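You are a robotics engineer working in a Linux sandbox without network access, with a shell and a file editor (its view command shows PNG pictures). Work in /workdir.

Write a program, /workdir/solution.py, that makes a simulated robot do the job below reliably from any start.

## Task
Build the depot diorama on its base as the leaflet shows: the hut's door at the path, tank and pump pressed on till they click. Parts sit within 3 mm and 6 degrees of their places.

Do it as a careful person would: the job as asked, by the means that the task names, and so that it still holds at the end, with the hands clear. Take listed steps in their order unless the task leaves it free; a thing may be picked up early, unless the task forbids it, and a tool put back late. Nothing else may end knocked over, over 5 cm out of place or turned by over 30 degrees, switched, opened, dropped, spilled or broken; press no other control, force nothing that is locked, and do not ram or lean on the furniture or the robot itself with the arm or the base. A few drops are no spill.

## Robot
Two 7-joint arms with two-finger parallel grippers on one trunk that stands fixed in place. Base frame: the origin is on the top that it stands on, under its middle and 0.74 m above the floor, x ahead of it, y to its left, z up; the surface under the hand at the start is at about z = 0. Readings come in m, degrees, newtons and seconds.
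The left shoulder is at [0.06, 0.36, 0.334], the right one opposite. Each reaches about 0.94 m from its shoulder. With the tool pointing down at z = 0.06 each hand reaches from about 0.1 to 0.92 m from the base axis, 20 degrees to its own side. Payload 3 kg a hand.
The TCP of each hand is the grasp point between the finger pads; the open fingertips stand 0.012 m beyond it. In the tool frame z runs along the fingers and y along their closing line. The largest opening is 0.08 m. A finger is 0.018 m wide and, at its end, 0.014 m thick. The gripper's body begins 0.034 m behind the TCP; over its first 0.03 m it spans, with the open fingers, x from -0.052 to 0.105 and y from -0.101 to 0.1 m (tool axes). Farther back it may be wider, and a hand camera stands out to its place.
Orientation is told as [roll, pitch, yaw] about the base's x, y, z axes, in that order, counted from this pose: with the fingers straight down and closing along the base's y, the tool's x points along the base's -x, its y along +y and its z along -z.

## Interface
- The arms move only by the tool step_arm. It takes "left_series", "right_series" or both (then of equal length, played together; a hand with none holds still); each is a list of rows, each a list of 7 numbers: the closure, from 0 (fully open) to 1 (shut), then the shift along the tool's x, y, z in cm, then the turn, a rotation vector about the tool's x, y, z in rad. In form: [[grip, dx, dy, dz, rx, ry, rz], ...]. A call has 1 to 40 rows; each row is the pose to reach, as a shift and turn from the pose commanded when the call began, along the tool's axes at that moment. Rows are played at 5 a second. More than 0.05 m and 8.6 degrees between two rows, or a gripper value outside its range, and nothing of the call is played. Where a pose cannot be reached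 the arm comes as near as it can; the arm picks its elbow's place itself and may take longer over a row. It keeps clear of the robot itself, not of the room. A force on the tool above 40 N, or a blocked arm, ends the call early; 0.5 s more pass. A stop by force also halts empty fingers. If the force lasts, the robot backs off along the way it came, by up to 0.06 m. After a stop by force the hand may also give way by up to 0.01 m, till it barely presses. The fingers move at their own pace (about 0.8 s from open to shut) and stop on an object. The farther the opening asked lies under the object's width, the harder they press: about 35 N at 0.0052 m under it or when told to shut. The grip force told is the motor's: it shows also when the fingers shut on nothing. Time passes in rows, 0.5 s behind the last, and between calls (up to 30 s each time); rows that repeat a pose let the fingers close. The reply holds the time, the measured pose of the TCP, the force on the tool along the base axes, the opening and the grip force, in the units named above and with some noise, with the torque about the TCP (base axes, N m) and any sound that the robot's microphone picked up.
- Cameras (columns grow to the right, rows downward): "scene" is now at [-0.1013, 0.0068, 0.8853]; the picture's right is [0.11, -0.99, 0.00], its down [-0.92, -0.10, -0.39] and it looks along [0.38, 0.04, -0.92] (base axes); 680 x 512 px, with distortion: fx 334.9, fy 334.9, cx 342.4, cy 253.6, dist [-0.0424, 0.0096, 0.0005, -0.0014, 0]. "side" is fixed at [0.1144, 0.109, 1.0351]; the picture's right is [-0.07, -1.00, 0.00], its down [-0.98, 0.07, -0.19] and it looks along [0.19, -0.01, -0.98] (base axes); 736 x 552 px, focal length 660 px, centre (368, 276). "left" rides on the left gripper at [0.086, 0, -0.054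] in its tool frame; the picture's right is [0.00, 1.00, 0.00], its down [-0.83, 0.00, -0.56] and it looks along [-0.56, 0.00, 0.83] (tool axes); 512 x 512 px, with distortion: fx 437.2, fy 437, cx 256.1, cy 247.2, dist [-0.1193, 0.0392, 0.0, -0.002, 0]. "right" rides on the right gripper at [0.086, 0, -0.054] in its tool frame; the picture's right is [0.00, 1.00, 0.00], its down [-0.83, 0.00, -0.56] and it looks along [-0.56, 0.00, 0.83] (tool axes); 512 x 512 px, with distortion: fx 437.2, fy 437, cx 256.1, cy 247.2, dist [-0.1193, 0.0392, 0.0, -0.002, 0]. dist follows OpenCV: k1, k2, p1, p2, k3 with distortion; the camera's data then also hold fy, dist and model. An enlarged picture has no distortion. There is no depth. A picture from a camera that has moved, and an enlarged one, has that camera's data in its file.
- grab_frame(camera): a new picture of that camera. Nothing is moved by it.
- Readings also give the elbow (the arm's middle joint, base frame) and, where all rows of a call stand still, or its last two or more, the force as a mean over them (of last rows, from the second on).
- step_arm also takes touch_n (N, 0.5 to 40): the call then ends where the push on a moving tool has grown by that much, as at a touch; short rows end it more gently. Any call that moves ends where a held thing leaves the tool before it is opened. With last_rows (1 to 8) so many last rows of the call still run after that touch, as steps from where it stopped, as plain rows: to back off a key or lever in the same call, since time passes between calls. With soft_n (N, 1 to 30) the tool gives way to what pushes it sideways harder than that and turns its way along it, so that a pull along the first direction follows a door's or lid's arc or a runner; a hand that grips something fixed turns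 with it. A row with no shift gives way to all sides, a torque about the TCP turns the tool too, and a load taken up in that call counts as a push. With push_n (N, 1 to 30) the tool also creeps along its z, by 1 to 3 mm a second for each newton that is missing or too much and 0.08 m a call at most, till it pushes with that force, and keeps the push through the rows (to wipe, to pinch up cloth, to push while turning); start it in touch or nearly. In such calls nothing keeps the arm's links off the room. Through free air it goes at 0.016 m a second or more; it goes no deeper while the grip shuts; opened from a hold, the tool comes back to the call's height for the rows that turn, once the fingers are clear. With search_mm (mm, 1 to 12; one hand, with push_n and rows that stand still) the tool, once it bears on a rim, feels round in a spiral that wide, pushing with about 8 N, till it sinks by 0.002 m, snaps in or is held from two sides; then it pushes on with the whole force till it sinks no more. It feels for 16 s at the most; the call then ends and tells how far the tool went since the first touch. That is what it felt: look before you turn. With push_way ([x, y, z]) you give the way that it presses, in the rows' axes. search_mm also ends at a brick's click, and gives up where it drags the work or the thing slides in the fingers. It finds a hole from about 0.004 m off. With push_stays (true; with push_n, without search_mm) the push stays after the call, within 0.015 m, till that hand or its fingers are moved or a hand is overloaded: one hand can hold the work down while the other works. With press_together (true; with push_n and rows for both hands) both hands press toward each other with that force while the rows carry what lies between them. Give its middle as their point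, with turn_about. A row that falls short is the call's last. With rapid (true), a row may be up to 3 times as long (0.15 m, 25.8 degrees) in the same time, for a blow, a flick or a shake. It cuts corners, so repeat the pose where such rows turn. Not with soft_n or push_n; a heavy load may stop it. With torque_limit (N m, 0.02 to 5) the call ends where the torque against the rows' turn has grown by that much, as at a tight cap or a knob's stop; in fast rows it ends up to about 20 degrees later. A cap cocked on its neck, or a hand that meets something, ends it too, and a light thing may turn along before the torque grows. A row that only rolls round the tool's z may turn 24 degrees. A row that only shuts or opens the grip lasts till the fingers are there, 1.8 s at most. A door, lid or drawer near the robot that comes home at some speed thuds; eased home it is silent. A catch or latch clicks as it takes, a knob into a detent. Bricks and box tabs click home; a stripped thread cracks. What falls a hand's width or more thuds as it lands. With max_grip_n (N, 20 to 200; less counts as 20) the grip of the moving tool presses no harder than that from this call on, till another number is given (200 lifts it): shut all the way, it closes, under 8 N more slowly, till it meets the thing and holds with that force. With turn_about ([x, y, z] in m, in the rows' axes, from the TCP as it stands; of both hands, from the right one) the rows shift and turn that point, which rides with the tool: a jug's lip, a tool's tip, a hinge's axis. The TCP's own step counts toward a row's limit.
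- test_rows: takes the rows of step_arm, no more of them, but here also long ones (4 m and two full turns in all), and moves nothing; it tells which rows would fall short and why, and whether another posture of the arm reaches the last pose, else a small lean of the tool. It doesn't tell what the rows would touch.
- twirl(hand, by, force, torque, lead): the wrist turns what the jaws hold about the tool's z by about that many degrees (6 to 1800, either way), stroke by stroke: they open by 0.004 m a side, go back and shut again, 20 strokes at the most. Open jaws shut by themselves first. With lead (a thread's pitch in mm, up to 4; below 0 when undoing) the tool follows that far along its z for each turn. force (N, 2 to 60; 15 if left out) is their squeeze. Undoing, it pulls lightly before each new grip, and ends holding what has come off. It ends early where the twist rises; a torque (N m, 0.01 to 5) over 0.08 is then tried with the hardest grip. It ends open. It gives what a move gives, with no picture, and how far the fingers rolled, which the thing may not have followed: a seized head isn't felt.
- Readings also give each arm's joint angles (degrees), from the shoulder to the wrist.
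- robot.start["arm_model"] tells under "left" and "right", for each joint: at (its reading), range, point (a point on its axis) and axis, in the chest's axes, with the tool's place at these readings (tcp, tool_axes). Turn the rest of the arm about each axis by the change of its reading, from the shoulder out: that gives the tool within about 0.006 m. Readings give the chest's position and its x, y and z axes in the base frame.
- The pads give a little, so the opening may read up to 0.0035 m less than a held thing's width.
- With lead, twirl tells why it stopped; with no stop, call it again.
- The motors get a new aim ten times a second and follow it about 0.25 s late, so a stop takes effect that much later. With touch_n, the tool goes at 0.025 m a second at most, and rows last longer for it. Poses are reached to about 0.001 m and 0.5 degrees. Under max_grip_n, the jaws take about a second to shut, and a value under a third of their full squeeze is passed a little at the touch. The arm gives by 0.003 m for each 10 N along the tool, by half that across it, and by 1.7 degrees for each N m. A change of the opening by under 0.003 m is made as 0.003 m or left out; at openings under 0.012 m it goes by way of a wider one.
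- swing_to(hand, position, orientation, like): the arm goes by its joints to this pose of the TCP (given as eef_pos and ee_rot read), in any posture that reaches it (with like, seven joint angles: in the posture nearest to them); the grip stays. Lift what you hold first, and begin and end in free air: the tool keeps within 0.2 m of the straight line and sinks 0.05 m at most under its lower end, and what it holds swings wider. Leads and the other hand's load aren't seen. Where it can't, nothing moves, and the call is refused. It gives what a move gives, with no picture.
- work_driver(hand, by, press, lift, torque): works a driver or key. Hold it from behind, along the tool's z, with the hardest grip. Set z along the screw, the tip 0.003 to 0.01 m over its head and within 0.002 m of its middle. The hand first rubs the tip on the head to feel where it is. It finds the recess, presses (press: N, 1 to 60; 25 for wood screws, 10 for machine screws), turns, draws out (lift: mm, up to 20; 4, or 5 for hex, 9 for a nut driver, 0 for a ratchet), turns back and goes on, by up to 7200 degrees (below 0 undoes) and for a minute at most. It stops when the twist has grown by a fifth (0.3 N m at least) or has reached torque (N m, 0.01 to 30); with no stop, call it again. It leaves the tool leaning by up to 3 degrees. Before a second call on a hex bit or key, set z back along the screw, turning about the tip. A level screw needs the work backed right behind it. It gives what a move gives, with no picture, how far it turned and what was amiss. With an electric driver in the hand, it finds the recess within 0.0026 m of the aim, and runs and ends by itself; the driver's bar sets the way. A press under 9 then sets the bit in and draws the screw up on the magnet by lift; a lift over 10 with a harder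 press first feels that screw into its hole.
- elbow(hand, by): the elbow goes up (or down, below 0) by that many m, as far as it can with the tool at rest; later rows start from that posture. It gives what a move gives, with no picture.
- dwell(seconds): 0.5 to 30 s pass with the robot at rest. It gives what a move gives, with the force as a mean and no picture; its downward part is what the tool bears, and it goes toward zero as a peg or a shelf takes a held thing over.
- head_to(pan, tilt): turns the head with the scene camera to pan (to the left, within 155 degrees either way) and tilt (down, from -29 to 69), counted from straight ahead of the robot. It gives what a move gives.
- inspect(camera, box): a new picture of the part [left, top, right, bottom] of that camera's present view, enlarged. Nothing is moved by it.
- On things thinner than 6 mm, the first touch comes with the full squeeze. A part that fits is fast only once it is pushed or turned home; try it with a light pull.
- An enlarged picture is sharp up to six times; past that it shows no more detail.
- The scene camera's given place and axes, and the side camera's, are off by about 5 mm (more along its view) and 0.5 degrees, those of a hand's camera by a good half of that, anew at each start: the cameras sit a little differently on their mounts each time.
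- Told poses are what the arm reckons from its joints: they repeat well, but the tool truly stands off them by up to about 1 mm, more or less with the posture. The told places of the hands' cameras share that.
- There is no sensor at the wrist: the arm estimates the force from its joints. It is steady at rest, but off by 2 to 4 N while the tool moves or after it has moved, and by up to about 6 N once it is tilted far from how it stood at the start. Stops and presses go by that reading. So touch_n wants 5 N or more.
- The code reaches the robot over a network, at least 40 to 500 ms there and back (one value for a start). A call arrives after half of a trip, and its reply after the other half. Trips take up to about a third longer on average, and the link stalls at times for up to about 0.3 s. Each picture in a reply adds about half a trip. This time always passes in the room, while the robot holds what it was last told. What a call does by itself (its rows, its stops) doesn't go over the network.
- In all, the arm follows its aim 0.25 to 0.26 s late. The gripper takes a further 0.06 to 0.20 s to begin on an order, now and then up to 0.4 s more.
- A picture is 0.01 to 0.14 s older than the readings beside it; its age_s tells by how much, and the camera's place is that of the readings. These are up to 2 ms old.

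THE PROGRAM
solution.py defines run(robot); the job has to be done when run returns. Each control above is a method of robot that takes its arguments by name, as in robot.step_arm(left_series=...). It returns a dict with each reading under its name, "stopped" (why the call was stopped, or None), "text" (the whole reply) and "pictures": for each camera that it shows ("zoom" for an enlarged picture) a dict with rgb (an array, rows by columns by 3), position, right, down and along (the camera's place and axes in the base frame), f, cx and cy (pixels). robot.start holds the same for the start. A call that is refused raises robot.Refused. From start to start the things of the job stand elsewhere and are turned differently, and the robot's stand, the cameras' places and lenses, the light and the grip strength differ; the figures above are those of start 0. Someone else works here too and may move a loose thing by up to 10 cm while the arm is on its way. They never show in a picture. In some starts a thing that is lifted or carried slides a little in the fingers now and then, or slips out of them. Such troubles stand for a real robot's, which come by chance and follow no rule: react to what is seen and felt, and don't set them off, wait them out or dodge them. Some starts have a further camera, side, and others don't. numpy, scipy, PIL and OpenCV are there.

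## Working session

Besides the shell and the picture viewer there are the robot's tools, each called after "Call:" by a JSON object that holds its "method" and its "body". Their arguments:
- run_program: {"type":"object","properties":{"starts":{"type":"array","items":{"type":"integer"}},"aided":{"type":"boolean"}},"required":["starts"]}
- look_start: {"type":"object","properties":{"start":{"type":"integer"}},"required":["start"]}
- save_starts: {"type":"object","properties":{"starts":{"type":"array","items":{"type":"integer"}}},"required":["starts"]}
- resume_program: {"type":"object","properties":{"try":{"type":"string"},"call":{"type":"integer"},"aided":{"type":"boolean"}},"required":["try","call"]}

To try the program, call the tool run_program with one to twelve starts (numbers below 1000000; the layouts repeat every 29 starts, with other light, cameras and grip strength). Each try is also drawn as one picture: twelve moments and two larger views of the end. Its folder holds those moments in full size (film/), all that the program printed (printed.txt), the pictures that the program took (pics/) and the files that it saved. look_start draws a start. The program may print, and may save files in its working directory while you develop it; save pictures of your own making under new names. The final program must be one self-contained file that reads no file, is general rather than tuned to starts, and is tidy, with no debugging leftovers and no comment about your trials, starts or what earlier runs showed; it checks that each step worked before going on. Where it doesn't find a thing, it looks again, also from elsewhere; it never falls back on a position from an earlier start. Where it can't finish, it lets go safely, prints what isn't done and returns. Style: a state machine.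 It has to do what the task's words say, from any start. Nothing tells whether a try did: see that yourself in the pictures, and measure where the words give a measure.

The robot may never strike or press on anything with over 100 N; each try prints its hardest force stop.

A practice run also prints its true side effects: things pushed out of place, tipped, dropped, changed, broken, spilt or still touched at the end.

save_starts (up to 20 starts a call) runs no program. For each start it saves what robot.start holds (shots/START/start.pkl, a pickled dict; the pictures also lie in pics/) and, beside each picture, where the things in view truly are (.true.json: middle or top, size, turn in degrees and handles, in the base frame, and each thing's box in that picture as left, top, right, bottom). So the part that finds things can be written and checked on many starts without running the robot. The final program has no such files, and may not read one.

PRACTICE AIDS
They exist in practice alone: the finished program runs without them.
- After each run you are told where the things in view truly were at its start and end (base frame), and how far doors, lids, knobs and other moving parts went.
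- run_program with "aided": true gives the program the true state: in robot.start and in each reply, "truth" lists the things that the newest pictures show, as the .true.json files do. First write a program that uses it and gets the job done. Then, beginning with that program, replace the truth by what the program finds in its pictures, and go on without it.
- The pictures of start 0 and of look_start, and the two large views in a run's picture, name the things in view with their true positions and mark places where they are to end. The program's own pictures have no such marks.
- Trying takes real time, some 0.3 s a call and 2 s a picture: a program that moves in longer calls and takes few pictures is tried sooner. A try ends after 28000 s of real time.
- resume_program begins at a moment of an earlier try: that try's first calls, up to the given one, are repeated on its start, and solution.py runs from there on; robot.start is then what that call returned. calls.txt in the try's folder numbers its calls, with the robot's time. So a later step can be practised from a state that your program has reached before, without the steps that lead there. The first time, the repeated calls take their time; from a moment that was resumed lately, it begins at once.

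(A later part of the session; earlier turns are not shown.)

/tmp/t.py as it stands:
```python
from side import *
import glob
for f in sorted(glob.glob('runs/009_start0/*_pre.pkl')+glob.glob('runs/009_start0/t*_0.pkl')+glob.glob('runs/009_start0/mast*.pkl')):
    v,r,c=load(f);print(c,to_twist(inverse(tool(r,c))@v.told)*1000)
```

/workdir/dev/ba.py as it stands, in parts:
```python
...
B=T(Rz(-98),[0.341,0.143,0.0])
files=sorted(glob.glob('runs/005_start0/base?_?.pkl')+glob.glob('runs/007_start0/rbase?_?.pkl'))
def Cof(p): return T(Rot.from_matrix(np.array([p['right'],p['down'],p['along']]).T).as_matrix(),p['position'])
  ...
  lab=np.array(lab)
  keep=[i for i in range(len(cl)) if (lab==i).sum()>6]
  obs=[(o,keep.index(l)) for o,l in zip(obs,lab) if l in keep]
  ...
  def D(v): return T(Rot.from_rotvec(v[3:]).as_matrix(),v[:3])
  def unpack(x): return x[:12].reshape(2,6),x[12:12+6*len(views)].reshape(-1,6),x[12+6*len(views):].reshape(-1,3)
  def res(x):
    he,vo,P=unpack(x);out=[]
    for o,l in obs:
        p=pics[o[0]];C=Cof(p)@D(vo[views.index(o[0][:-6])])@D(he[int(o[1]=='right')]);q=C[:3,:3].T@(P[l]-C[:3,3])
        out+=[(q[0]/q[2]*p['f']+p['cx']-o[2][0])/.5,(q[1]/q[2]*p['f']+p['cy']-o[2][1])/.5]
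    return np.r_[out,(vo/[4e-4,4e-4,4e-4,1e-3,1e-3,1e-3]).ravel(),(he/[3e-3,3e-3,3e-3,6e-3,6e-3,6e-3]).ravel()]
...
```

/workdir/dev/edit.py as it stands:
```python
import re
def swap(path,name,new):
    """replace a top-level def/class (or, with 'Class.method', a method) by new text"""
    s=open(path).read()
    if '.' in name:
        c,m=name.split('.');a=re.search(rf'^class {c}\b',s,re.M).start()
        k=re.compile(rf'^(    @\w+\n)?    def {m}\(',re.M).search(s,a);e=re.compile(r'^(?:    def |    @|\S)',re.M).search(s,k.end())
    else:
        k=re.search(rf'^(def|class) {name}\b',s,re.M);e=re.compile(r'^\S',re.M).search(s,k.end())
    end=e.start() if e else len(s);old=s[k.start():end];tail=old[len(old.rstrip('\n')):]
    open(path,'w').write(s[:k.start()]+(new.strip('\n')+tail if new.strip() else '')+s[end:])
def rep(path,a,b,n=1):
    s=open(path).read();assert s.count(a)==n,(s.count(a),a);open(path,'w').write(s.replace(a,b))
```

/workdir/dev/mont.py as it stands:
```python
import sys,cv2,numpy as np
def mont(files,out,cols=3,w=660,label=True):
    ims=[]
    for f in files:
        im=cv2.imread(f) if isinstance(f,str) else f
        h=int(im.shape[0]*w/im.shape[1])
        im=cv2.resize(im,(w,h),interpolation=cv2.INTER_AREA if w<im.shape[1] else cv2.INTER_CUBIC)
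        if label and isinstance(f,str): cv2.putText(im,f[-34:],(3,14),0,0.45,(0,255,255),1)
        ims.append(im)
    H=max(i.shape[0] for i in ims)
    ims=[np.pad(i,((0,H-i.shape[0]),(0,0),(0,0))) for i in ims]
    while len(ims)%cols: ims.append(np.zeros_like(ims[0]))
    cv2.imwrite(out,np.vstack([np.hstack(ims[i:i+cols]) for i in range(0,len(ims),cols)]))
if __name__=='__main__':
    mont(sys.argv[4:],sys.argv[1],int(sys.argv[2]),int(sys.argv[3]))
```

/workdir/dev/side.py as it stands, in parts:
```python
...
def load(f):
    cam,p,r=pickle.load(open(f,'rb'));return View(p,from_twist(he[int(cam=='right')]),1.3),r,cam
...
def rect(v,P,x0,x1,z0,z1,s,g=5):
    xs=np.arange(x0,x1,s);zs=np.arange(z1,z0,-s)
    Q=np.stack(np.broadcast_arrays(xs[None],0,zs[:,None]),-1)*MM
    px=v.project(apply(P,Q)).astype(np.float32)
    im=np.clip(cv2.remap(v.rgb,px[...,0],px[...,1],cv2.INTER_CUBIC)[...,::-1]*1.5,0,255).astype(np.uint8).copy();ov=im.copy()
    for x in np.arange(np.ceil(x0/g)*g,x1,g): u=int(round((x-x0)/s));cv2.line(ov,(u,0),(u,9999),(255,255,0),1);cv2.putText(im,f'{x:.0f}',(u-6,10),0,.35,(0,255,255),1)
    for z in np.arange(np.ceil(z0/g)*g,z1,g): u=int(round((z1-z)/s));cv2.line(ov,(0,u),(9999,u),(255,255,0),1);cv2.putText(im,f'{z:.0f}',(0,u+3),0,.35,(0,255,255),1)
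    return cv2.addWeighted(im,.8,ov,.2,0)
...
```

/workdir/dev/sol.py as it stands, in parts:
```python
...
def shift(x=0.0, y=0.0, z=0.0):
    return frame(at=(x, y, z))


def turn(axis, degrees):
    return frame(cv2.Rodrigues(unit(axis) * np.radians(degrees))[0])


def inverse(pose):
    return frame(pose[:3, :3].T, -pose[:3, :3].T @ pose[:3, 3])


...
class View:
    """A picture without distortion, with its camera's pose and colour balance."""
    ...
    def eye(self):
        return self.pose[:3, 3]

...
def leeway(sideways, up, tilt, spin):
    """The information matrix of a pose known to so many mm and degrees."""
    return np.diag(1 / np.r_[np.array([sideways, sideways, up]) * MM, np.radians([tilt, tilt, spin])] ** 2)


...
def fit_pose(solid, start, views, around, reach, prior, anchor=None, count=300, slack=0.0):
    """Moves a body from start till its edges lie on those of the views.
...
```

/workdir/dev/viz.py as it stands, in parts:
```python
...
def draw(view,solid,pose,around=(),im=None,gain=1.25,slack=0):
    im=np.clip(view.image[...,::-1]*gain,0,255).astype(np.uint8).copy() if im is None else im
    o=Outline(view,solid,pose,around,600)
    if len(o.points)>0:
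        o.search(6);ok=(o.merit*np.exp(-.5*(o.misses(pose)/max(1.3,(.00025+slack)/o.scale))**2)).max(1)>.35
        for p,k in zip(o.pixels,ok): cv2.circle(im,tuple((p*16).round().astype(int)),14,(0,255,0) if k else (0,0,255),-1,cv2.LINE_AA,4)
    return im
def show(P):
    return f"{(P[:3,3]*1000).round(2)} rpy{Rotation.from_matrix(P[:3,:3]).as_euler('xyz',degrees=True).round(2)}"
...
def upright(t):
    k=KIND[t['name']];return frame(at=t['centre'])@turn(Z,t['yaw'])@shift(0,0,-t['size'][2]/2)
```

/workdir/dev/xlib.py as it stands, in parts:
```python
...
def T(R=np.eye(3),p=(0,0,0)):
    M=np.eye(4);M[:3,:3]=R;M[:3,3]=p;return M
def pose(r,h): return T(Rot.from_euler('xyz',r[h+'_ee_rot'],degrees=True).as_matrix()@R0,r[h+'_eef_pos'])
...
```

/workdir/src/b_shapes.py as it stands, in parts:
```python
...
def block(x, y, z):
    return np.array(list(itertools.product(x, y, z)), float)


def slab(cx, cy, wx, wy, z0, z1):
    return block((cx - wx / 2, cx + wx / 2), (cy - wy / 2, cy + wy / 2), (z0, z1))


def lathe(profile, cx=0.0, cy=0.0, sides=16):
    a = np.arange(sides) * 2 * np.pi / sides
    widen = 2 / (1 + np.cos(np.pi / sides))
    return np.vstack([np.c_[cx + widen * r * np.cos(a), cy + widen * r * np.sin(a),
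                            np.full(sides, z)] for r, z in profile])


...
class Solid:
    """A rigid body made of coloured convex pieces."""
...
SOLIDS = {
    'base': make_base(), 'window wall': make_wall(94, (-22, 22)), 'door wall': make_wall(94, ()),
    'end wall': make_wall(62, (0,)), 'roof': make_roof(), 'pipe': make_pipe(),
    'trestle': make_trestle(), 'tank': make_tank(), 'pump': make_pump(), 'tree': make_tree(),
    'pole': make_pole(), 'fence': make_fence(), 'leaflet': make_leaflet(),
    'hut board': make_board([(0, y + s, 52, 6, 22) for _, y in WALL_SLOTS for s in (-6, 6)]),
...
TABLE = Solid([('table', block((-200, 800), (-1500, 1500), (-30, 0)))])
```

Call:
{"method": "run_program", "body": {"starts": [1,5,6,9,11,12,18,20,21,24,25,27], "aided": true}}

```text
start 1: the program ran to its end; ended at 10 s after 11 calls; force stops 0; side effects: none; picture: runs/010_start1/film.png
truly, at the start (base frame, m): diorama base middle [0.329, 0.283, 0.034], turned -28.0 degrees; door wall middle [0.386, 0.557, 0.036], turned -94.0 degrees; window wall middle [0.489, 0.549, 0.036], turned -94.0 degrees; end wall middle [0.334, 0.56, 0.036], turned -94.0 degrees; end wall middle [0.437, 0.553, 0.036], turned -94.0 degrees; hut roof middle [0.139, 0.533, 0.024], turned 39.0 degrees; stove pipe middle [0.311, -0.12, 0.006], turned 70.0 degrees; tower trestle middle [0.048, 0.189, 0.048], turned -4.0 degrees; telegraph pole middle [0.464, 0.061, 0.078], turned -94.0 degrees; fir tree middle [0.383, 0.067, 0.071], turned 6.0 degrees; picket fence middle [0.22, 0.062, 0.033], turned -94.0 degrees; picket fence middle [0.28, 0.058, 0.033], turned -94.0 degrees; water tank middle [0.412, -0.013, 0.029], turned 121.0 degrees; fuel pump middle [0.291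, -0.054, 0.017], turned 102.0 degrees; hut parts board middle [0.364, 0.558, 0.011], turned -94.0 degrees; diorama leaflet middle [0.631, 0.254, 0.133], turned -93.0 degrees
truly, at the end (base frame, m): diorama base middle [0.329, 0.283, 0.034], turned -28.0 degrees; door wall middle [0.386, 0.557, 0.036], turned -94.0 degrees; window wall middle [0.489, 0.549, 0.036], turned -94.0 degrees; end wall middle [0.334, 0.56, 0.036], turned -94.0 degrees; end wall middle [0.437, 0.553, 0.036], turned -94.0 degrees; hut roof middle [0.139, 0.533, 0.024], turned 39.0 degrees; stove pipe middle [0.311, -0.12, 0.006], turned 70.0 degrees; tower trestle middle [0.048, 0.189, 0.048], turned -4.0 degrees; telegraph pole middle [0.464, 0.061, 0.078], turned -94.0 degrees; fir tree middle [0.383, 0.067, 0.071], turned 6.0 degrees; picket fence middle [0.22, 0.062, 0.033], turned -94.0 degrees; picket fence middle [0.28, 0.058, 0.033], turned -94.0 degrees; water tank middle [0.412, -0.013, 0.029], turned 121.0 degrees; fuel pump middle [0.291, -0.054, 0.017], turned 102.0 degrees
None None

start 5: the program ran to its end; ended at 11 s after 11 calls; force stops 0; side effects: none; picture: runs/010_start5/film.png
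truly, at the start (base frame, m): diorama base middle [0.362, 0.365, 0.034], turned 168.0 degrees; door wall middle [0.365, 0.618, 0.036], turned -94.0 degrees; window wall middle [0.469, 0.61, 0.036], turned -94.0 degrees; end wall middle [0.313, 0.621, 0.036], turned -94.0 degrees; end wall middle [0.417, 0.614, 0.036], turned -94.0 degrees; hut roof middle [0.171, 0.594, 0.029], turned 77.0 degrees; stove pipe middle [0.563, -0.058, 0.006], turned -154.0 degrees; tower trestle middle [0.117, -0.003, 0.048], turned 81.0 degrees; telegraph pole middle [0.495, 0.14, 0.078], turned -90.0 degrees; fir tree middle [0.149, 0.083, 0.063], turned -25.0 degrees; picket fence middle [0.251, 0.127, 0.033], turned -90.0 degrees; picket fence middle [0.311, 0.127, 0.033], turned -90.0 degrees; water tank middle [0.37, 0.158, 0.029], turned -94.0 degrees; fuel pump middle [0.283, 0.157, 0.017], turned 55.0 degrees; yard parts board middle [0.373, 0.088, 0.012], turned -90.0 degrees; diorama leaflet middle [0.648, 0.355, 0.133], turned -90.0 degrees
truly, at the end (base frame, m): diorama base middle [0.362, 0.365, 0.034], turned 168.0 degrees; door wall middle [0.365, 0.618, 0.036], turned -94.0 degrees; window wall middle [0.469, 0.61, 0.036], turned -94.0 degrees; end wall middle [0.313, 0.621, 0.036], turned -94.0 degrees; end wall middle [0.417, 0.614, 0.036], turned -94.0 degrees; hut roof middle [0.171, 0.594, 0.029], turned 77.0 degrees; stove pipe middle [0.563, -0.058, 0.006], turned -154.0 degrees; tower trestle middle [0.117, -0.003, 0.048], turned 81.0 degrees; telegraph pole middle [0.495, 0.14, 0.078], turned -90.0 degrees; fir tree middle [0.149, 0.083, 0.063], turned -25.0 degrees; picket fence middle [0.251, 0.127, 0.033], turned -90.0 degrees; picket fence middle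 [0.311, 0.127, 0.033], turned -90.0 degrees; water tank middle [0.37, 0.158, 0.029], turned -94.0 degrees; fuel pump middle [0.283, 0.157, 0.017], turned 55.0 degrees
None None

start 6: the program ran to its end; ended at 9 s after 11 calls; force stops 0; side effects: none; picture: runs/010_start6/film.png
truly, at the start (base frame, m): diorama base middle [0.365, 0.435, 0.034], turned -96.0 degrees; door wall middle [0.426, 0.68, 0.036], turned -94.0 degrees; window wall middle [0.53, 0.672, 0.036], turned -94.0 degrees; end wall middle [0.374, 0.684, 0.036], turned -94.0 degrees; end wall middle [0.478, 0.676, 0.036], turned -94.0 degrees; hut roof middle [0.162, 0.657, 0.024], turned 175.0 degrees; stove pipe middle [0.096, 0.171, 0.006], turned 81.0 degrees; tower trestle middle [0.33, 0.019, 0.048], turned -35.0 degrees; telegraph pole middle [0.496, 0.201, 0.078], turned -95.0 degrees; fir tree middle [0.447, 0.003, 0.063], turned -7.0 degrees; picket fence middle [0.252, 0.207, 0.033], turned -95.0 degrees; picket fence middle [0.312, 0.202, 0.033], turned -95.0 degrees; water tank middle [0.442, 0.188, 0.029], turned 71.0 degrees; fuel pump middle [0.28, 0.164, 0.017], turned -90.0 degrees; nose case middle [0.436, -0.155, 0.024], turned -95.0 degrees; diorama leaflet middle [0.667, 0.394, 0.133], turned -94.0 degrees
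truly, at the end (base frame, m): diorama base middle [0.365, 0.435, 0.034], turned -96.0 degrees; door wall middle [0.426, 0.68, 0.036], turned -94.0 degrees; window wall middle [0.53, 0.672, 0.036], turned -94.0 degrees; end wall middle [0.374, 0.684, 0.036], turned -94.0 degrees; end wall middle [0.478, 0.676, 0.036], turned -94.0 degrees; hut roof middle [0.162, 0.657, 0.024], turned 175.0 degrees; stove pipe middle [0.096, 0.171, 0.006], turned 81.0 degrees; tower trestle middle [0.33, 0.019, 0.048], turned -35.0 degrees; telegraph pole middle [0.496, 0.201, 0.078], turned -95.0 degrees; fir tree middle [0.447, 0.003, 0.063], turned -7.0 degrees; picket fence middle [0.252, 0.207, 0.033], turned -95.0 degrees; picket fence middle [0.312, 0.202, 0.033], turned -95.0 degrees; water tank middle [0.442, 0.188, 0.029], turned 71.0 degrees; fuel pump middle [0.28, 0.164, 0.017], turned -90.0 degrees
None None

start 9: the program ran to its end; ended at 9 s after 11 calls; force stops 0; side effects: none; picture: runs/010_start9/film.png
truly, at the start (base frame, m): diorama base middle [0.398, 0.073, 0.034], turned -92.0 degrees; door wall middle [0.359, 0.324, 0.036], turned -88.0 degrees; window wall middle [0.463, 0.327, 0.036], turned -88.0 degrees; end wall middle [0.307, 0.323, 0.036], turned -88.0 degrees; end wall middle [0.411, 0.326, 0.036], turned -88.0 degrees; hut roof middle [0.235, 0.39, 0.032], turned 176.0 degrees; stove pipe middle [0.239, 0.054, 0.006], turned -64.0 degrees; tower trestle middle [0.063, -0.107, 0.048], turned -125.0 degrees; telegraph pole middle [0.492, -0.161, 0.078], turned -85.0 degrees; fir tree middle [0.638, -0.172, 0.063], turned -17.0 degrees; picket fence middle [0.251, -0.198, 0.033], turned -85.0 degrees; picket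 fence middle [0.311, -0.192, 0.033], turned -85.0 degrees; water tank middle [0.421, -0.297, 0.029], turned 36.0 degrees; fuel pump middle [0.334, -0.266, 0.017], turned -5.0 degrees; diorama leaflet middle [0.641, 0.112, 0.133], turned -88.0 degrees; yard parts board middle [0.376, -0.224, 0.012], turned -85.0 degrees
truly, at the end (base frame, m): diorama base middle [0.398, 0.073, 0.034], turned -92.0 degrees; door wall middle [0.359, 0.324, 0.036], turned -88.0 degrees; window wall middle [0.463, 0.327, 0.036], turned -88.0 degrees; end wall middle [0.307, 0.323, 0.036], turned -88.0 degrees; end wall middle [0.411, 0.326, 0.036], turned -88.0 degrees; hut roof middle [0.235, 0.39, 0.032], turned 176.0 degrees; stove pipe middle [0.239, 0.054, 0.006], turned -64.0 degrees; tower trestle middle [0.063, -0.107, 0.048], turned -125.0 degrees; telegraph pole middle [0.492, -0.161, 0.078], turned -85.0 degrees; fir tree middle [0.638, -0.172, 0.063], turned -17.0 degrees; picket fence middle [0.251, -0.198, 0.033], turned -85.0 degrees; picket fence middle [0.311, -0.192, 0.033], turned -85.0 degrees; water tank middle [0.421, -0.297, 0.029], turned 36.0 degrees; fuel pump middle [0.334, -0.266, 0.017], turned -5.0 degrees
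None None

start 11: the program ran to its end; ended at 10 s after 11 calls; force stops 0; side effects: none; picture: runs/010_start11/film.png
truly, at the start (base frame, m): diorama base middle [0.27, 0.298, 0.034], turned -92.0 degrees; door wall middle [0.298, 0.592, 0.036], turned -88.0 degrees; window wall middle [0.402, 0.596, 0.036], turned -88.0 degrees; end wall middle [0.246, 0.59, 0.036], turned -88.0 degrees; end wall middle [0.35, 0.594, 0.036], turned -88.0 degrees; stove pipe middle [0.195, -0.133, 0.006], turned -169.0 degrees; tower trestle middle [0.108, 0.088, 0.048], turned 99.0 degrees; telegraph pole middle [0.447, 0.107, 0.078], turned -85.0 degrees; fir tree middle [0.458, -0.017, 0.071], turned 19.0 degrees; picket fence middle [0.205, 0.072, 0.033], turned -85.0 degrees; picket fence middle [0.265, 0.077, 0.033], turned -85.0 degrees; water tank middle [0.325, -0.027, 0.029], turned 179.0 degrees; fuel pump middle [0.225, -0.039, 0.017], turned 108.0 degrees; diorama leaflet middle [0.567, 0.377, 0.133], turned -85.0 degrees; hut parts board middle [0.276, 0.591, 0.011], turned -88.0 degrees; yard parts board middle [0.33, 0.045, 0.012], turned -85.0 degrees
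truly, at the end (base frame, m): diorama base middle [0.27, 0.298, 0.034], turned -92.0 degrees; door wall middle [0.298, 0.592, 0.036], turned -88.0 degrees; window wall middle [0.402, 0.596, 0.036], turned -88.0 degrees; end wall middle [0.246, 0.59, 0.036], turned -88.0 degrees; end wall middle [0.35, 0.594, 0.036], turned -88.0 degrees; hut roof middle [0.097, 0.537, 0.029], turned -14.0 degrees; stove pipe middle [0.195, -0.133, 0.006], turned -169.0 degrees; tower trestle middle [0.108, 0.088, 0.048], turned 99.0 degrees; telegraph pole middle [0.447, 0.107, 0.078], turned -85.0 degrees; fir tree middle [0.458, -0.017, 0.071], turned 19.0 degrees; picket fence middle [0.205, 0.072, 0.033], turned -85.0 degrees; picket fence middle [0.265, 0.077, 0.033], turned -85.0 degrees; water tank middle [0.325, -0.027, 0.029], turned 179.0 degrees; fuel pump middle [0.225, -0.039, 0.017], turned 108.0 degrees
None None

start 12: the program ran to its end; ended at 14 s after 11 calls; force stops 0; side effects: none; picture: runs/010_start12/film.png
truly, at the start (base frame, m): diorama base middle [0.229, 0.581, 0.034], turned -162.0 degrees; door wall middle [0.324, 0.836, 0.036], turned -87.0 degrees; window wall middle [0.427, 0.842, 0.036], turned -87.0 degrees; end wall middle [0.272, 0.833, 0.036], turned -87.0 degrees; end wall middle [0.375, 0.839, 0.036], turned -87.0 degrees; hut roof middle [0.111, 0.87, 0.028], turned 61.0 degrees; stove pipe middle [0.239, 0.134, 0.006], turned -76.0 degrees; tower trestle middle [0.471, 0.174, 0.048], turned -60.0 degrees; telegraph pole middle [0.467, 0.364, 0.078], turned -86.0 degrees; fir tree middle [0.434, 0.266, 0.071], turned -86.0 degrees; picket fence middle [0.224, 0.332, 0.033], turned -86.0 degrees;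 picket fence middle [0.284, 0.337, 0.033], turned -86.0 degrees; water tank middle [0.346, 0.275, 0.029], turned 74.0 degrees; fuel pump middle [0.115, 0.243, 0.009], turned 128.0 degrees; nose case middle [0.462, 0.007, 0.024], turned -86.0 degrees; engine cylinder middle [0.457, -0.089, 0.024], turned -86.0 degrees
truly, at the end (base frame, m): diorama base middle [0.229, 0.581, 0.034], turned -162.0 degrees; door wall middle [0.324, 0.836, 0.036], turned -87.0 degrees; window wall middle [0.427, 0.842, 0.036], turned -87.0 degrees; end wall middle [0.272, 0.833, 0.036], turned -87.0 degrees; end wall middle [0.375, 0.839, 0.036], turned -87.0 degrees; hut roof middle [0.111, 0.87, 0.028], turned 61.0 degrees; stove pipe middle [0.239, 0.134, 0.006], turned -76.0 degrees; tower trestle middle [0.471, 0.174, 0.048], turned -60.0 degrees; telegraph pole middle [0.467, 0.364, 0.078], turned -86.0 degrees; fir tree middle [0.434, 0.266, 0.071], turned -86.0 degrees; picket fence middle [0.224, 0.332, 0.033], turned -86.0 degrees; picket fence middle [0.284, 0.337, 0.033], turned -86.0 degrees; water tank middle [0.346, 0.275, 0.029], turned 74.0 degrees; fuel pump middle [0.115, 0.243, 0.009], turned 128.0 degrees
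None None

start 18: the program ran to its end; ended at 8 s after 11 calls; force stops 0; side effects: none; picture: runs/010_start18/film.png
truly, at the start (base frame, m): diorama base middle [0.376, 0.297, 0.034], turned -88.0 degrees; door wall middle [0.317, 0.556, 0.036], turned -94.0 degrees; window wall middle [0.42, 0.55, 0.036], turned -94.0 degrees; end wall middle [0.265, 0.56, 0.036], turned -94.0 degrees; end wall middle [0.368, 0.553, 0.036], turned -94.0 degrees; stove pipe middle [0.314, -0.118, 0.006], turned -169.0 degrees; tower trestle middle [0.462, -0.113, 0.048], turned -13.0 degrees; telegraph pole middle [0.455, 0.087, 0.078], turned -88.0 degrees; fir tree middle [0.546, 0.013, 0.063], turned 61.0 degrees; picket fence middle [0.212, 0.064, 0.033], turned -88.0 degrees; picket fence middle [0.272, 0.066, 0.033], turned -88.0 degrees; water tank middle [0.325, 0.067, 0.029], turned 137.0 degrees; fuel pump middle [0.241, -0.038, 0.017], turned -109.0 degrees; hut parts board middle [0.295, 0.558, 0.011], turned -94.0 degrees; diorama leaflet middle [0.612, 0.279, 0.133], turned -89.0 degrees; yard parts board middle [0.335, 0.03, 0.012], turned -88.0 degrees
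truly, at the end (base frame, m): diorama base middle [0.376, 0.297, 0.034], turned -88.0 degrees; door wall middle [0.317, 0.556, 0.036], turned -94.0 degrees; window wall middle [0.42, 0.55, 0.036], turned -94.0 degrees; end wall middle [0.265, 0.56, 0.036], turned -94.0 degrees; end wall middle [0.368, 0.553, 0.036], turned -94.0 degrees; hut roof middle [0.078, 0.508, 0.024], turned -102.0 degrees; stove pipe middle [0.314, -0.118, 0.006], turned -169.0 degrees; tower trestle middle [0.462, -0.113, 0.048], turned -13.0 degrees; telegraph pole middle [0.455, 0.087, 0.078], turned -88.0 degrees; fir tree middle [0.546, 0.013, 0.063], turned 61.0 degrees; picket fence middle [0.212, 0.064, 0.033], turned -88.0 degrees; picket fence middle [0.272, 0.066, 0.033], turned -88.0 degrees; water tank middle [0.325, 0.067, 0.029], turned 137.0 degrees; fuel pump middle [0.241, -0.038, 0.017], turned -109.0 degrees
None None

start 20: the program ran to its end; ended at 8 s after 11 calls; force stops 0; side effects: none; picture: runs/010_start20/film.png
truly, at the start (base frame, m): diorama base middle [0.393, 0.053, 0.034], turned -100.0 degrees; door wall middle [0.314, 0.33, 0.036], turned -89.0 degrees; window wall middle [0.418, 0.333, 0.036], turned -89.0 degrees; end wall middle [0.262, 0.329, 0.036], turned -89.0 degrees; end wall middle [0.366, 0.332, 0.036], turned -89.0 degrees; hut roof middle [0.587, 0.371, 0.024], turned -82.0 degrees; stove pipe middle [0.146, -0.231, 0.006], turned 105.0 degrees; tower trestle middle [0.254, -0.334, 0.026], turned -102.0 degrees; telegraph pole middle [0.49, -0.163, 0.078], turned -90.0 degrees; fir tree middle [0.638, -0.25, 0.063], turned -107.0 degrees; picket fence middle [0.246, -0.176, 0.033], turned -90.0 degrees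; picket fence middle [0.306, -0.177, 0.033], turned -90.0 degrees; water tank middle [0.371, -0.276, 0.029], turned -73.0 degrees; fuel pump middle [0.342, -0.181, 0.017], turned -39.0 degrees; diorama leaflet middle [0.64, 0.028, 0.133], turned -90.0 degrees; propeller middle [0.357, -0.44, 0.016], turned 0.0 degrees
truly, at the end (base frame, m): diorama base middle [0.393, 0.053, 0.034], turned -100.0 degrees; door wall middle [0.314, 0.33, 0.036], turned -89.0 degrees; window wall middle [0.418, 0.333, 0.036], turned -89.0 degrees; end wall middle [0.262, 0.329, 0.036], turned -89.0 degrees; end wall middle [0.366, 0.332, 0.036], turned -89.0 degrees; hut roof middle [0.587, 0.371, 0.024], turned -82.0 degrees; stove pipe middle [0.146, -0.231, 0.006], turned 105.0 degrees; tower trestle middle [0.254, -0.334, 0.026], turned -102.0 degrees; telegraph pole middle [0.49, -0.163, 0.078], turned -90.0 degrees; fir tree middle [0.638, -0.25, 0.063], turned -107.0 degrees; picket fence middle [0.246, -0.176, 0.033], turned -90.0 degrees; picket fence middle [0.306, -0.177, 0.033], turned -90.0 degrees; water tank middle [0.371, -0.276, 0.029], turned -73.0 degrees; fuel pump middle [0.342, -0.181, 0.017], turned -39.0 degrees
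None None

start 21: the program ran to its end; ended at 10 s after 11 calls; force stops 0; side effects: none; picture: runs/010_start21/film.png
truly, at the start (base frame, m): diorama base middle [0.359, 0.07, 0.034], turned 87.0 degrees; door wall middle [0.333, 0.326, 0.036], turned -88.0 degrees; window wall middle [0.437, 0.329, 0.036], turned -88.0 degrees; end wall middle [0.281, 0.325, 0.036], turned -88.0 degrees; end wall middle [0.385, 0.328, 0.036], turned -88.0 degrees; hut roof middle [0.134, -0.025, 0.024], turned -164.0 degrees; stove pipe middle [0.425, -0.366, 0.006], turned -130.0 degrees; tower trestle middle [0.113, -0.152, 0.048], turned 42.0 degrees; telegraph pole middle [0.481, -0.139, 0.078], turned -87.0 degrees; fir tree middle [0.583, -0.228, 0.063], turned -135.0 degrees; picket fence middle [0.238, -0.164, 0.033], turned -87.0 degrees; picket fence middle [0.298, -0.161, 0.033], turned -87.0 degrees; water tank middle [0.401, -0.193, 0.029], turned -74.0 degrees; fuel pump middle [0.275, -0.19, 0.017], turned 73.0 degrees; diorama leaflet middle [0.624, 0.068, 0.133], turned -86.0 degrees; nose case middle [0.468, -0.495, 0.024], turned -87.0 degrees
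truly, at the end (base frame, m): diorama base middle [0.359, 0.07, 0.034], turned 87.0 degrees; door wall middle [0.333, 0.326, 0.036], turned -88.0 degrees; window wall middle [0.437, 0.329, 0.036], turned -88.0 degrees; end wall middle [0.281, 0.325, 0.036], turned -88.0 degrees; end wall middle [0.385, 0.328, 0.036], turned -88.0 degrees; hut roof middle [0.134, -0.025, 0.024], turned -164.0 degrees; stove pipe middle [0.425, -0.366, 0.006], turned -130.0 degrees; tower trestle middle [0.113, -0.152, 0.048], turned 42.0 degrees; telegraph pole middle [0.481, -0.139, 0.078], turned -87.0 degrees; fir tree middle [0.583, -0.228, 0.063], turned -135.0 degrees; picket fence middle [0.238, -0.164, 0.033], turned -87.0 degrees; picket fence middle [0.298, -0.161, 0.033], turned -87.0 degrees; water tank middle [0.401, -0.193, 0.029], turned -74.0 degrees; fuel pump middle [0.275, -0.19, 0.017], turned 73.0 degrees
None None

start 24: the program ran to its end; ended at 13 s after 11 calls; force stops 0; side effects: none; picture: runs/010_start24/film.png
truly, at the start (base frame, m): diorama base middle [0.334, 0.182, 0.034], turned -83.0 degrees; door wall middle [0.327, 0.455, 0.036], turned -86.0 degrees; window wall middle [0.431, 0.461, 0.036], turned -86.0 degrees; end wall middle [0.275, 0.451, 0.036], turned -86.0 degrees; end wall middle [0.379, 0.458, 0.036], turned -86.0 degrees; hut roof middle [0.164, 0.49, 0.032], turned -172.0 degrees; stove pipe middle [0.281, -0.012, 0.029], turned 9.0 degrees; tower trestle middle [0.367, -0.009, 0.056], turned -117.0 degrees; telegraph pole middle [0.493, -0.027, 0.078], turned -85.0 degrees; fir tree middle [0.599, -0.088, 0.063], turned -35.0 degrees; picket fence middle [0.251, -0.061, 0.033], turned -85.0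 degrees; picket fence middle [0.31, -0.056, 0.033], turned -85.0 degrees; water tank middle [0.405, -0.112, 0.029], turned 31.0 degrees; fuel pump middle [0.344, -0.077, 0.017], turned -10.0 degrees; diorama leaflet middle [0.613, 0.332, 0.133], turned -87.0 degrees; hut parts board middle [0.305, 0.453, 0.011], turned -86.0 degrees
truly, at the end (base frame, m): diorama base middle [0.334, 0.182, 0.034], turned -83.0 degrees; door wall middle [0.327, 0.455, 0.036], turned -86.0 degrees; window wall middle [0.431, 0.461, 0.036], turned -86.0 degrees; end wall middle [0.275, 0.451, 0.036], turned -86.0 degrees; end wall middle [0.379, 0.458, 0.036], turned -86.0 degrees; hut roof middle [0.164, 0.49, 0.032], turned -172.0 degrees; stove pipe middle [0.281, -0.012, 0.029], turned 9.0 degrees; tower trestle middle [0.367, -0.009, 0.056], turned -117.0 degrees; telegraph pole middle [0.493, -0.027, 0.078], turned -85.0 degrees; fir tree middle [0.599, -0.088, 0.063], turned -35.0 degrees; picket fence middle [0.251, -0.061, 0.033], turned -85.0 degrees; picket fence middle [0.31, -0.056, 0.033], turned -85.0 degrees; water tank middle [0.405, -0.112, 0.029], turned 31.0 degrees; fuel pump middle [0.344, -0.077, 0.017], turned -10.0 degrees
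None None

start 25: the program ran to its end; ended at 13 s after 11 calls; force stops 0; side effects: none; picture: runs/010_start25/film.png
truly, at the start (base frame, m): diorama base middle [0.324, 0.441, 0.034], turned -83.0 degrees; door wall middle [0.319, 0.724, 0.036], turned -84.0 degrees; window wall middle [0.422, 0.734, 0.036], turned -84.0 degrees; end wall middle [0.267, 0.718, 0.036], turned -84.0 degrees; end wall middle [0.37, 0.729, 0.036], turned -84.0 degrees; hut roof middle [0.054, 0.578, 0.024], turned 135.0 degrees; stove pipe middle [0.075, 0.137, 0.006], turned 123.0 degrees; tower trestle middle [0.033, 0.208, 0.043], turned 119.0 degrees; telegraph pole middle [0.467, 0.259, 0.078], turned -84.0 degrees; fir tree middle [0.261, 0.056, 0.063], turned -32.0 degrees; picket fence middle [0.226, 0.22, 0.033], turned -84.0 degrees; picket fence middle [0.285, 0.226, 0.033], turned -84.0 degrees; water tank middle [0.422, 0.18, 0.029], turned -20.0 degrees; fuel pump middle [0.326, 0.15, 0.017], turned -45.0 degrees; diorama leaflet middle [0.598, 0.459, 0.133], turned -84.0 degrees; nose case middle [0.474, -0.098, 0.024], turned -84.0 degrees
truly, at the end (base frame, m): diorama base middle [0.324, 0.441, 0.034], turned -83.0 degrees; door wall middle [0.319, 0.724, 0.036], turned -84.0 degrees; window wall middle [0.422, 0.734, 0.036], turned -84.0 degrees; end wall middle [0.267, 0.718, 0.036], turned -84.0 degrees; end wall middle [0.37, 0.729, 0.036], turned -84.0 degrees; hut roof middle [0.054, 0.578, 0.024], turned 135.0 degrees; stove pipe middle [0.075, 0.137, 0.006], turned 123.0 degrees; tower trestle middle [0.033, 0.208, 0.043], turned 119.0 degrees; telegraph pole middle [0.467, 0.259, 0.078], turned -84.0 degrees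; fir tree middle [0.261, 0.056, 0.063], turned -32.0 degrees; picket fence middle [0.226, 0.22, 0.033], turned -84.0 degrees; picket fence middle [0.285, 0.226, 0.033], turned -84.0 degrees; water tank middle [0.422, 0.18, 0.029], turned -20.0 degrees; fuel pump middle [0.326, 0.15, 0.017], turned -45.0 degrees
None None

start 27: the program ran to its end; ended at 8 s after 11 calls; force stops 0; side effects: none; picture: runs/010_start27/film.png
truly, at the start (base frame, m): diorama base middle [0.388, 0.484, 0.034], turned -94.0 degrees; door wall middle [0.409, 0.75, 0.036], turned -98.0 degrees; window wall middle [0.512, 0.735, 0.036], turned -98.0 degrees; end wall middle [0.357, 0.757, 0.036], turned -98.0 degrees; end wall middle [0.46, 0.742, 0.036], turned -98.0 degrees; hut roof middle [0.135, 0.508, 0.024], turned -52.0 degrees; stove pipe middle [0.301, 0.253, 0.029], turned 89.0 degrees; tower trestle middle [0.402, 0.211, 0.056], turned -119.0 degrees; telegraph pole middle [0.456, 0.229, 0.078], turned -92.0 degrees; fir tree middle [0.182, 0.103, 0.071], turned 72.0 degrees; picket fence middle [0.212, 0.223, 0.033], turned -92.0 degrees; picket fence middle [0.272, 0.221, 0.033], turned -92.0 degrees; water tank middle [0.351, 0.102, 0.029], turned 29.0 degrees; fuel pump middle [0.254, 0.123, 0.017], turned 50.0 degrees; nose case middle [0.414, -0.106, 0.024], turned -96.0 degrees; diorama leaflet middle [0.631, 0.434, 0.133], turned -95.0 degrees
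truly, at the end (base frame, m): diorama base middle [0.388, 0.484, 0.034], turned -94.0 degrees; door wall middle [0.409, 0.75, 0.036], turned -98.0 degrees; window wall middle [0.512, 0.735, 0.036], turned -98.0 degrees; end wall middle [0.357, 0.757, 0.036], turned -98.0 degrees; end wall middle [0.46, 0.742, 0.036], turned -98.0 degrees; hut roof middle [0.135, 0.508, 0.024], turned -52.0 degrees; stove pipe middle [0.301, 0.253, 0.029], turned 89.0 degrees; tower trestle middle [0.402, 0.211, 0.056], turned -119.0 degrees; telegraph pole middle [0.456, 0.229, 0.078], turned -92.0 degrees; fir tree middle [0.182, 0.103, 0.071], turned 72.0 degrees; picket fence middle [0.212, 0.223, 0.033], turned -92.0 degrees; picket fence middle [0.272, 0.221, 0.033], turned -92.0 degrees; water tank middle [0.351, 0.102, 0.029], turned 29.0 degrees; fuel pump middle [0.254, 0.123, 0.017], turned 50.0 degrees
None None
```

```bash
cd /workdir
cp /tmp/t.py dev/tmp.py; python3 dev/tmp.py; cat > dev/tmp.py <<'E'
from viz import *
d=pickle.load(open('runs/010_start18/survey.pkl','rb'))
mont([p['rgb'][...,::-1] for c,p,r in d['views']],'/tmp/m1.png',4,480)
E
python3 dev/tmp.py
```

```text
left [  84.81    0.86  -53.96 -469.01 -468.53 1519.15]
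right [  85.84   -0.49  -53.75 -469.53 -469.42 1518.94]
left [  84.57    0.49  -54.11 -468.23 -467.69 1518.55]
left [  84.51    0.81  -53.94 -467.78 -467.68 1517.97]
left [  85.08    1.15  -54.02 -466.34 -469.44 1518.58]
right [  86.23   -0.26  -53.4  -468.92 -465.92 1520.41]
right [  86.08   -0.48  -53.55 -469.7  -467.97 1519.5 ]
right [  86.09   -0.07  -53.45 -470.91 -469.09 1519.41]
left [  84.67    0.5   -53.8  -467.6  -466.89 1519.08]
left [  84.65    0.7   -53.67 -466.97 -465.76 1519.42]
right [  86.16   -0.43  -53.95 -469.45 -466.97 1519.51]
left [  84.78    0.93  -53.65 -467.07 -466.79 1519.61]
right [  86.67   -0.34  -53.8  -470.93 -467.35 1518.88]
left [  84.69    0.87  -53.8  -465.94 -466.3  1519.84]
right [  85.87   -0.39  -53.8  -467.94 -468.68 1519.38]
```

View /tmp/m1.png

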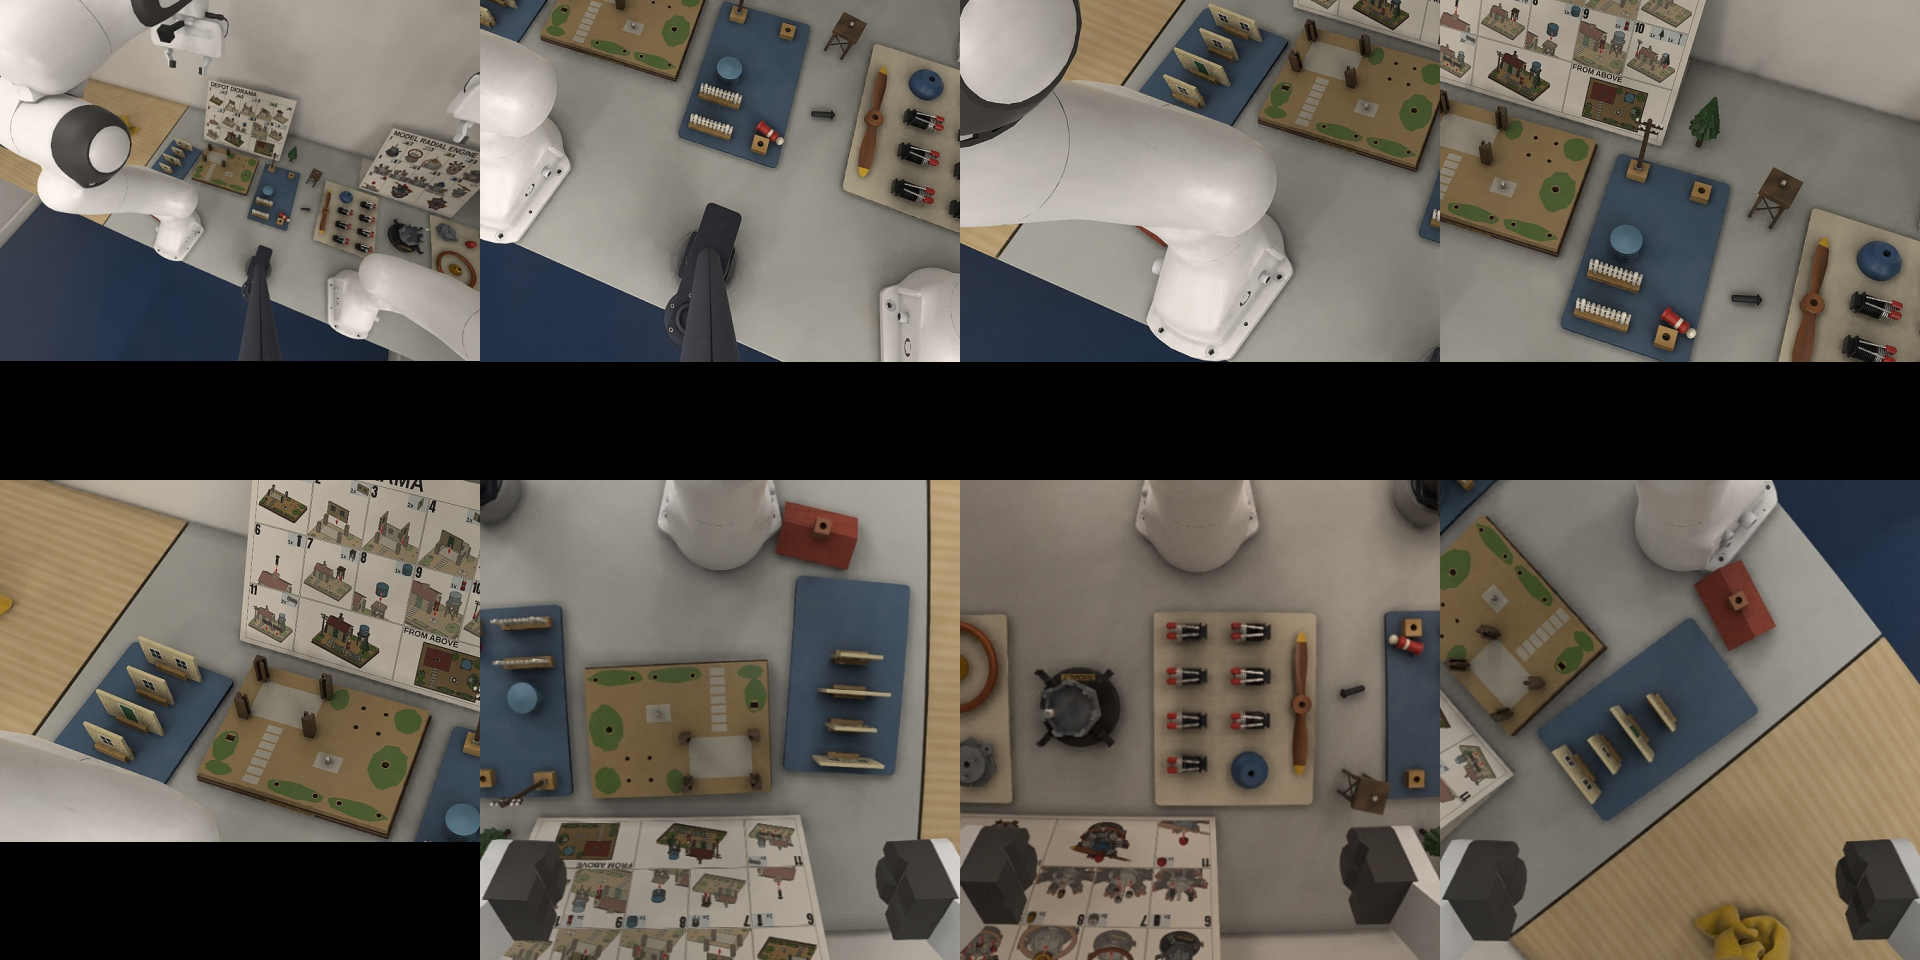

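```bash
cd /workdir && python3 - <<'E'
s=open('dev/ba.py').read()
a=s.index("  def res(x):")
s=s[:a]+'''
  rd={f:pickle.load(open(f,'rb')) for f in files}
  def variants(f):
    cam,p,r=rd[f];C=Cof(p);Tl=pose(r,cam);M=Tl@CAM
    T2=C@np.linalg.inv(CAM);T2[:3,3]=Tl[:3,3]
    C3=M.copy();C3[:3,3]=C[:3,3]
    return C,M,T2@CAM,C3
  V={f:variants(f) for f in files}
  for k in range(4):
    def res(x):
      he,vo,P=unpack(x);out=[];HE=[D(h) for h in he];VO=[D(v) for v in vo]
      for o,l in obs:
        p=pics[o[0]];C=V[o[0]][k]@VO[views.index(o[0][:-6])]@HE[int(o[1]=='right')];q=C[:3,:3].T@(P[l]-C[:3,3])
        out+=[(q[0]/q[2]*p['f']+p['cx']-o[2][0])/.5,(q[1]/q[2]*p['f']+p['cy']-o[2][1])/.5]
      return np.r_[out,(vo/[4e-4,4e-4,4e-4,1e-3,1e-3,1e-3]).ravel(),(he/[3e-3,3e-3,3e-3,6e-3,6e-3,6e-3]).ravel()]
    s=least_squares(res,np.r_[np.zeros(12+6*len(views)),P0.ravel()],loss='soft_l1',x_scale=1e-3,max_nfev=40)
    he,vo,P=unpack(s.x);np.set_printoptions(precision=2,suppress=True)
    print(k,len(views),'cost',round(s.cost,1),he.ravel()*1000,'\\n  view sd',vo.std(0)*1000,P[:,2].mean())
'''
open('dev/tmp.py','w').write(s)
E
time python3 dev/tmp.py
```

```text
Traceback (most recent call last):
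  File "/workdir/dev/tmp.py", line 45, in <module>
    V={f:variants(f) for f in files}
         ~~~~~~~~^^^
  File "/workdir/dev/tmp.py", line 41, in variants
    cam,p,r=rd[f];C=Cof(p);Tl=pose(r,cam);M=Tl@CAM
                              ~~~~^^^^^^^
  File "/workdir/dev/xlib.py", line 6, in pose
    def pose(r,h): return T(Rot.from_euler('xyz',r[h+'_ee_rot'],degrees=True).as_matrix()@R0,r[h+'_eef_pos'])
                                                 ~^^^^^^^^^^^^^
KeyError: 'left_ee_rot'

real	0m1.159s
user	0m1.244s
sys	0m0.112s
```

```bash
cd /workdir && sed -i "s#glob.glob('runs/005_start0/base?_?.pkl')+##; s/(lab==i).sum()>6/(lab==i).sum()>3/" dev/tmp.py && time python3 dev/tmp.py
```

```text
0 6 cost 26.0 [ 0.    0.    0.    0.    0.    0.    2.22  2.49  0.4  -0.1  -0.02  0.73] 
  view sd [0.04 0.09 0.23 0.32 0.11 0.21] 0.0237713919864345
1 6 cost 50.1 [ 0.    0.    0.    0.    0.    0.    0.97  2.36  4.84 -0.65  2.48 -1.1 ] 
  view sd [0.08 0.1  0.2  0.26 0.56 1.09] 0.023985213015869256
2 6 cost 44.0 [ 0.    0.    0.    0.    0.    0.    1.04  2.29  4.2  -0.5   2.41 -1.18] 
  view sd [0.08 0.08 0.24 0.19 0.16 0.14] 0.023854116754112878
3 6 cost 30.8 [ 0.    0.    0.    0.    0.    0.    1.92  2.52  1.23 -0.33  0.59  0.48] 
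  view sd [0.14 0.1  0.16 0.3  0.7  0.98] 0.023856879413711878
real	0m2.340s
user	0m4.147s
sys	0m0.060s
```

```bash
cd /workdir && cat > dev/tmp.py <<'E'
from side import *
d=pickle.load(open('runs/010_start18/survey.pkl','rb'))
T={t['name']:t for t in d['start']['truth']}
vs=[View(p) for c,p,r in d['views']]
B=upright(T['diorama base']);f=fit_pose(SOLIDS['base'],B,vs[4:5],[(TABLE,np.eye(4))],.02,leeway(10,6,.5,1));print(f.quality,show(f.pose),show(B))
L=f.pose@inverse(B)@upright(T['diorama leaflet'])
ang=np.degrees(np.arctan2(184,261));F=L@shift(0,-.096,.004)@turn(X,-ang)
ims=[rect(vs[0],F,-230,230,-20,340,.5,20),rect(vs[4],F,-230,230,-20,340,.5,20)]
M=Solid([('iron',lathe([(50,0),(50,50)])),('iron',block((-90,70),(-26,26),(50,95))),('iron',np.vstack([slab(10,0,30,26,90,91),slab(-150,0,30,26,750,751)])),('iron',block((-170,-70),(-50,50),(850,950)))])
for i in range(3):
    v=load(f'runs/009_start0/mast{i}.pkl')[0];ims.append(draw(v,M,np.eye(4),gain=1))
ims.append(draw(View(d['start']['pictures']['side']),M,np.eye(4)))
mont(ims[:2],'/tmp/a.png',2,920);mont(ims[2:],'/tmp/b.png',4,460);mont(['/tmp/a.png','/tmp/b.png'],'/tmp/m1.png',1,1840,False)
cv2.imwrite('/tmp/m1.png',np.vstack([cv2.imread('/tmp/a.png'),cv2.imread('/tmp/b.png')]))
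E
python3 dev/tmp.py
```

```text
0.8328913716296181 [371.12 292.21   5.78] rpy[ -0.03  -0.03 -87.4 ] [376. 297.   0.] rpy[  0.   0. -88.]
```

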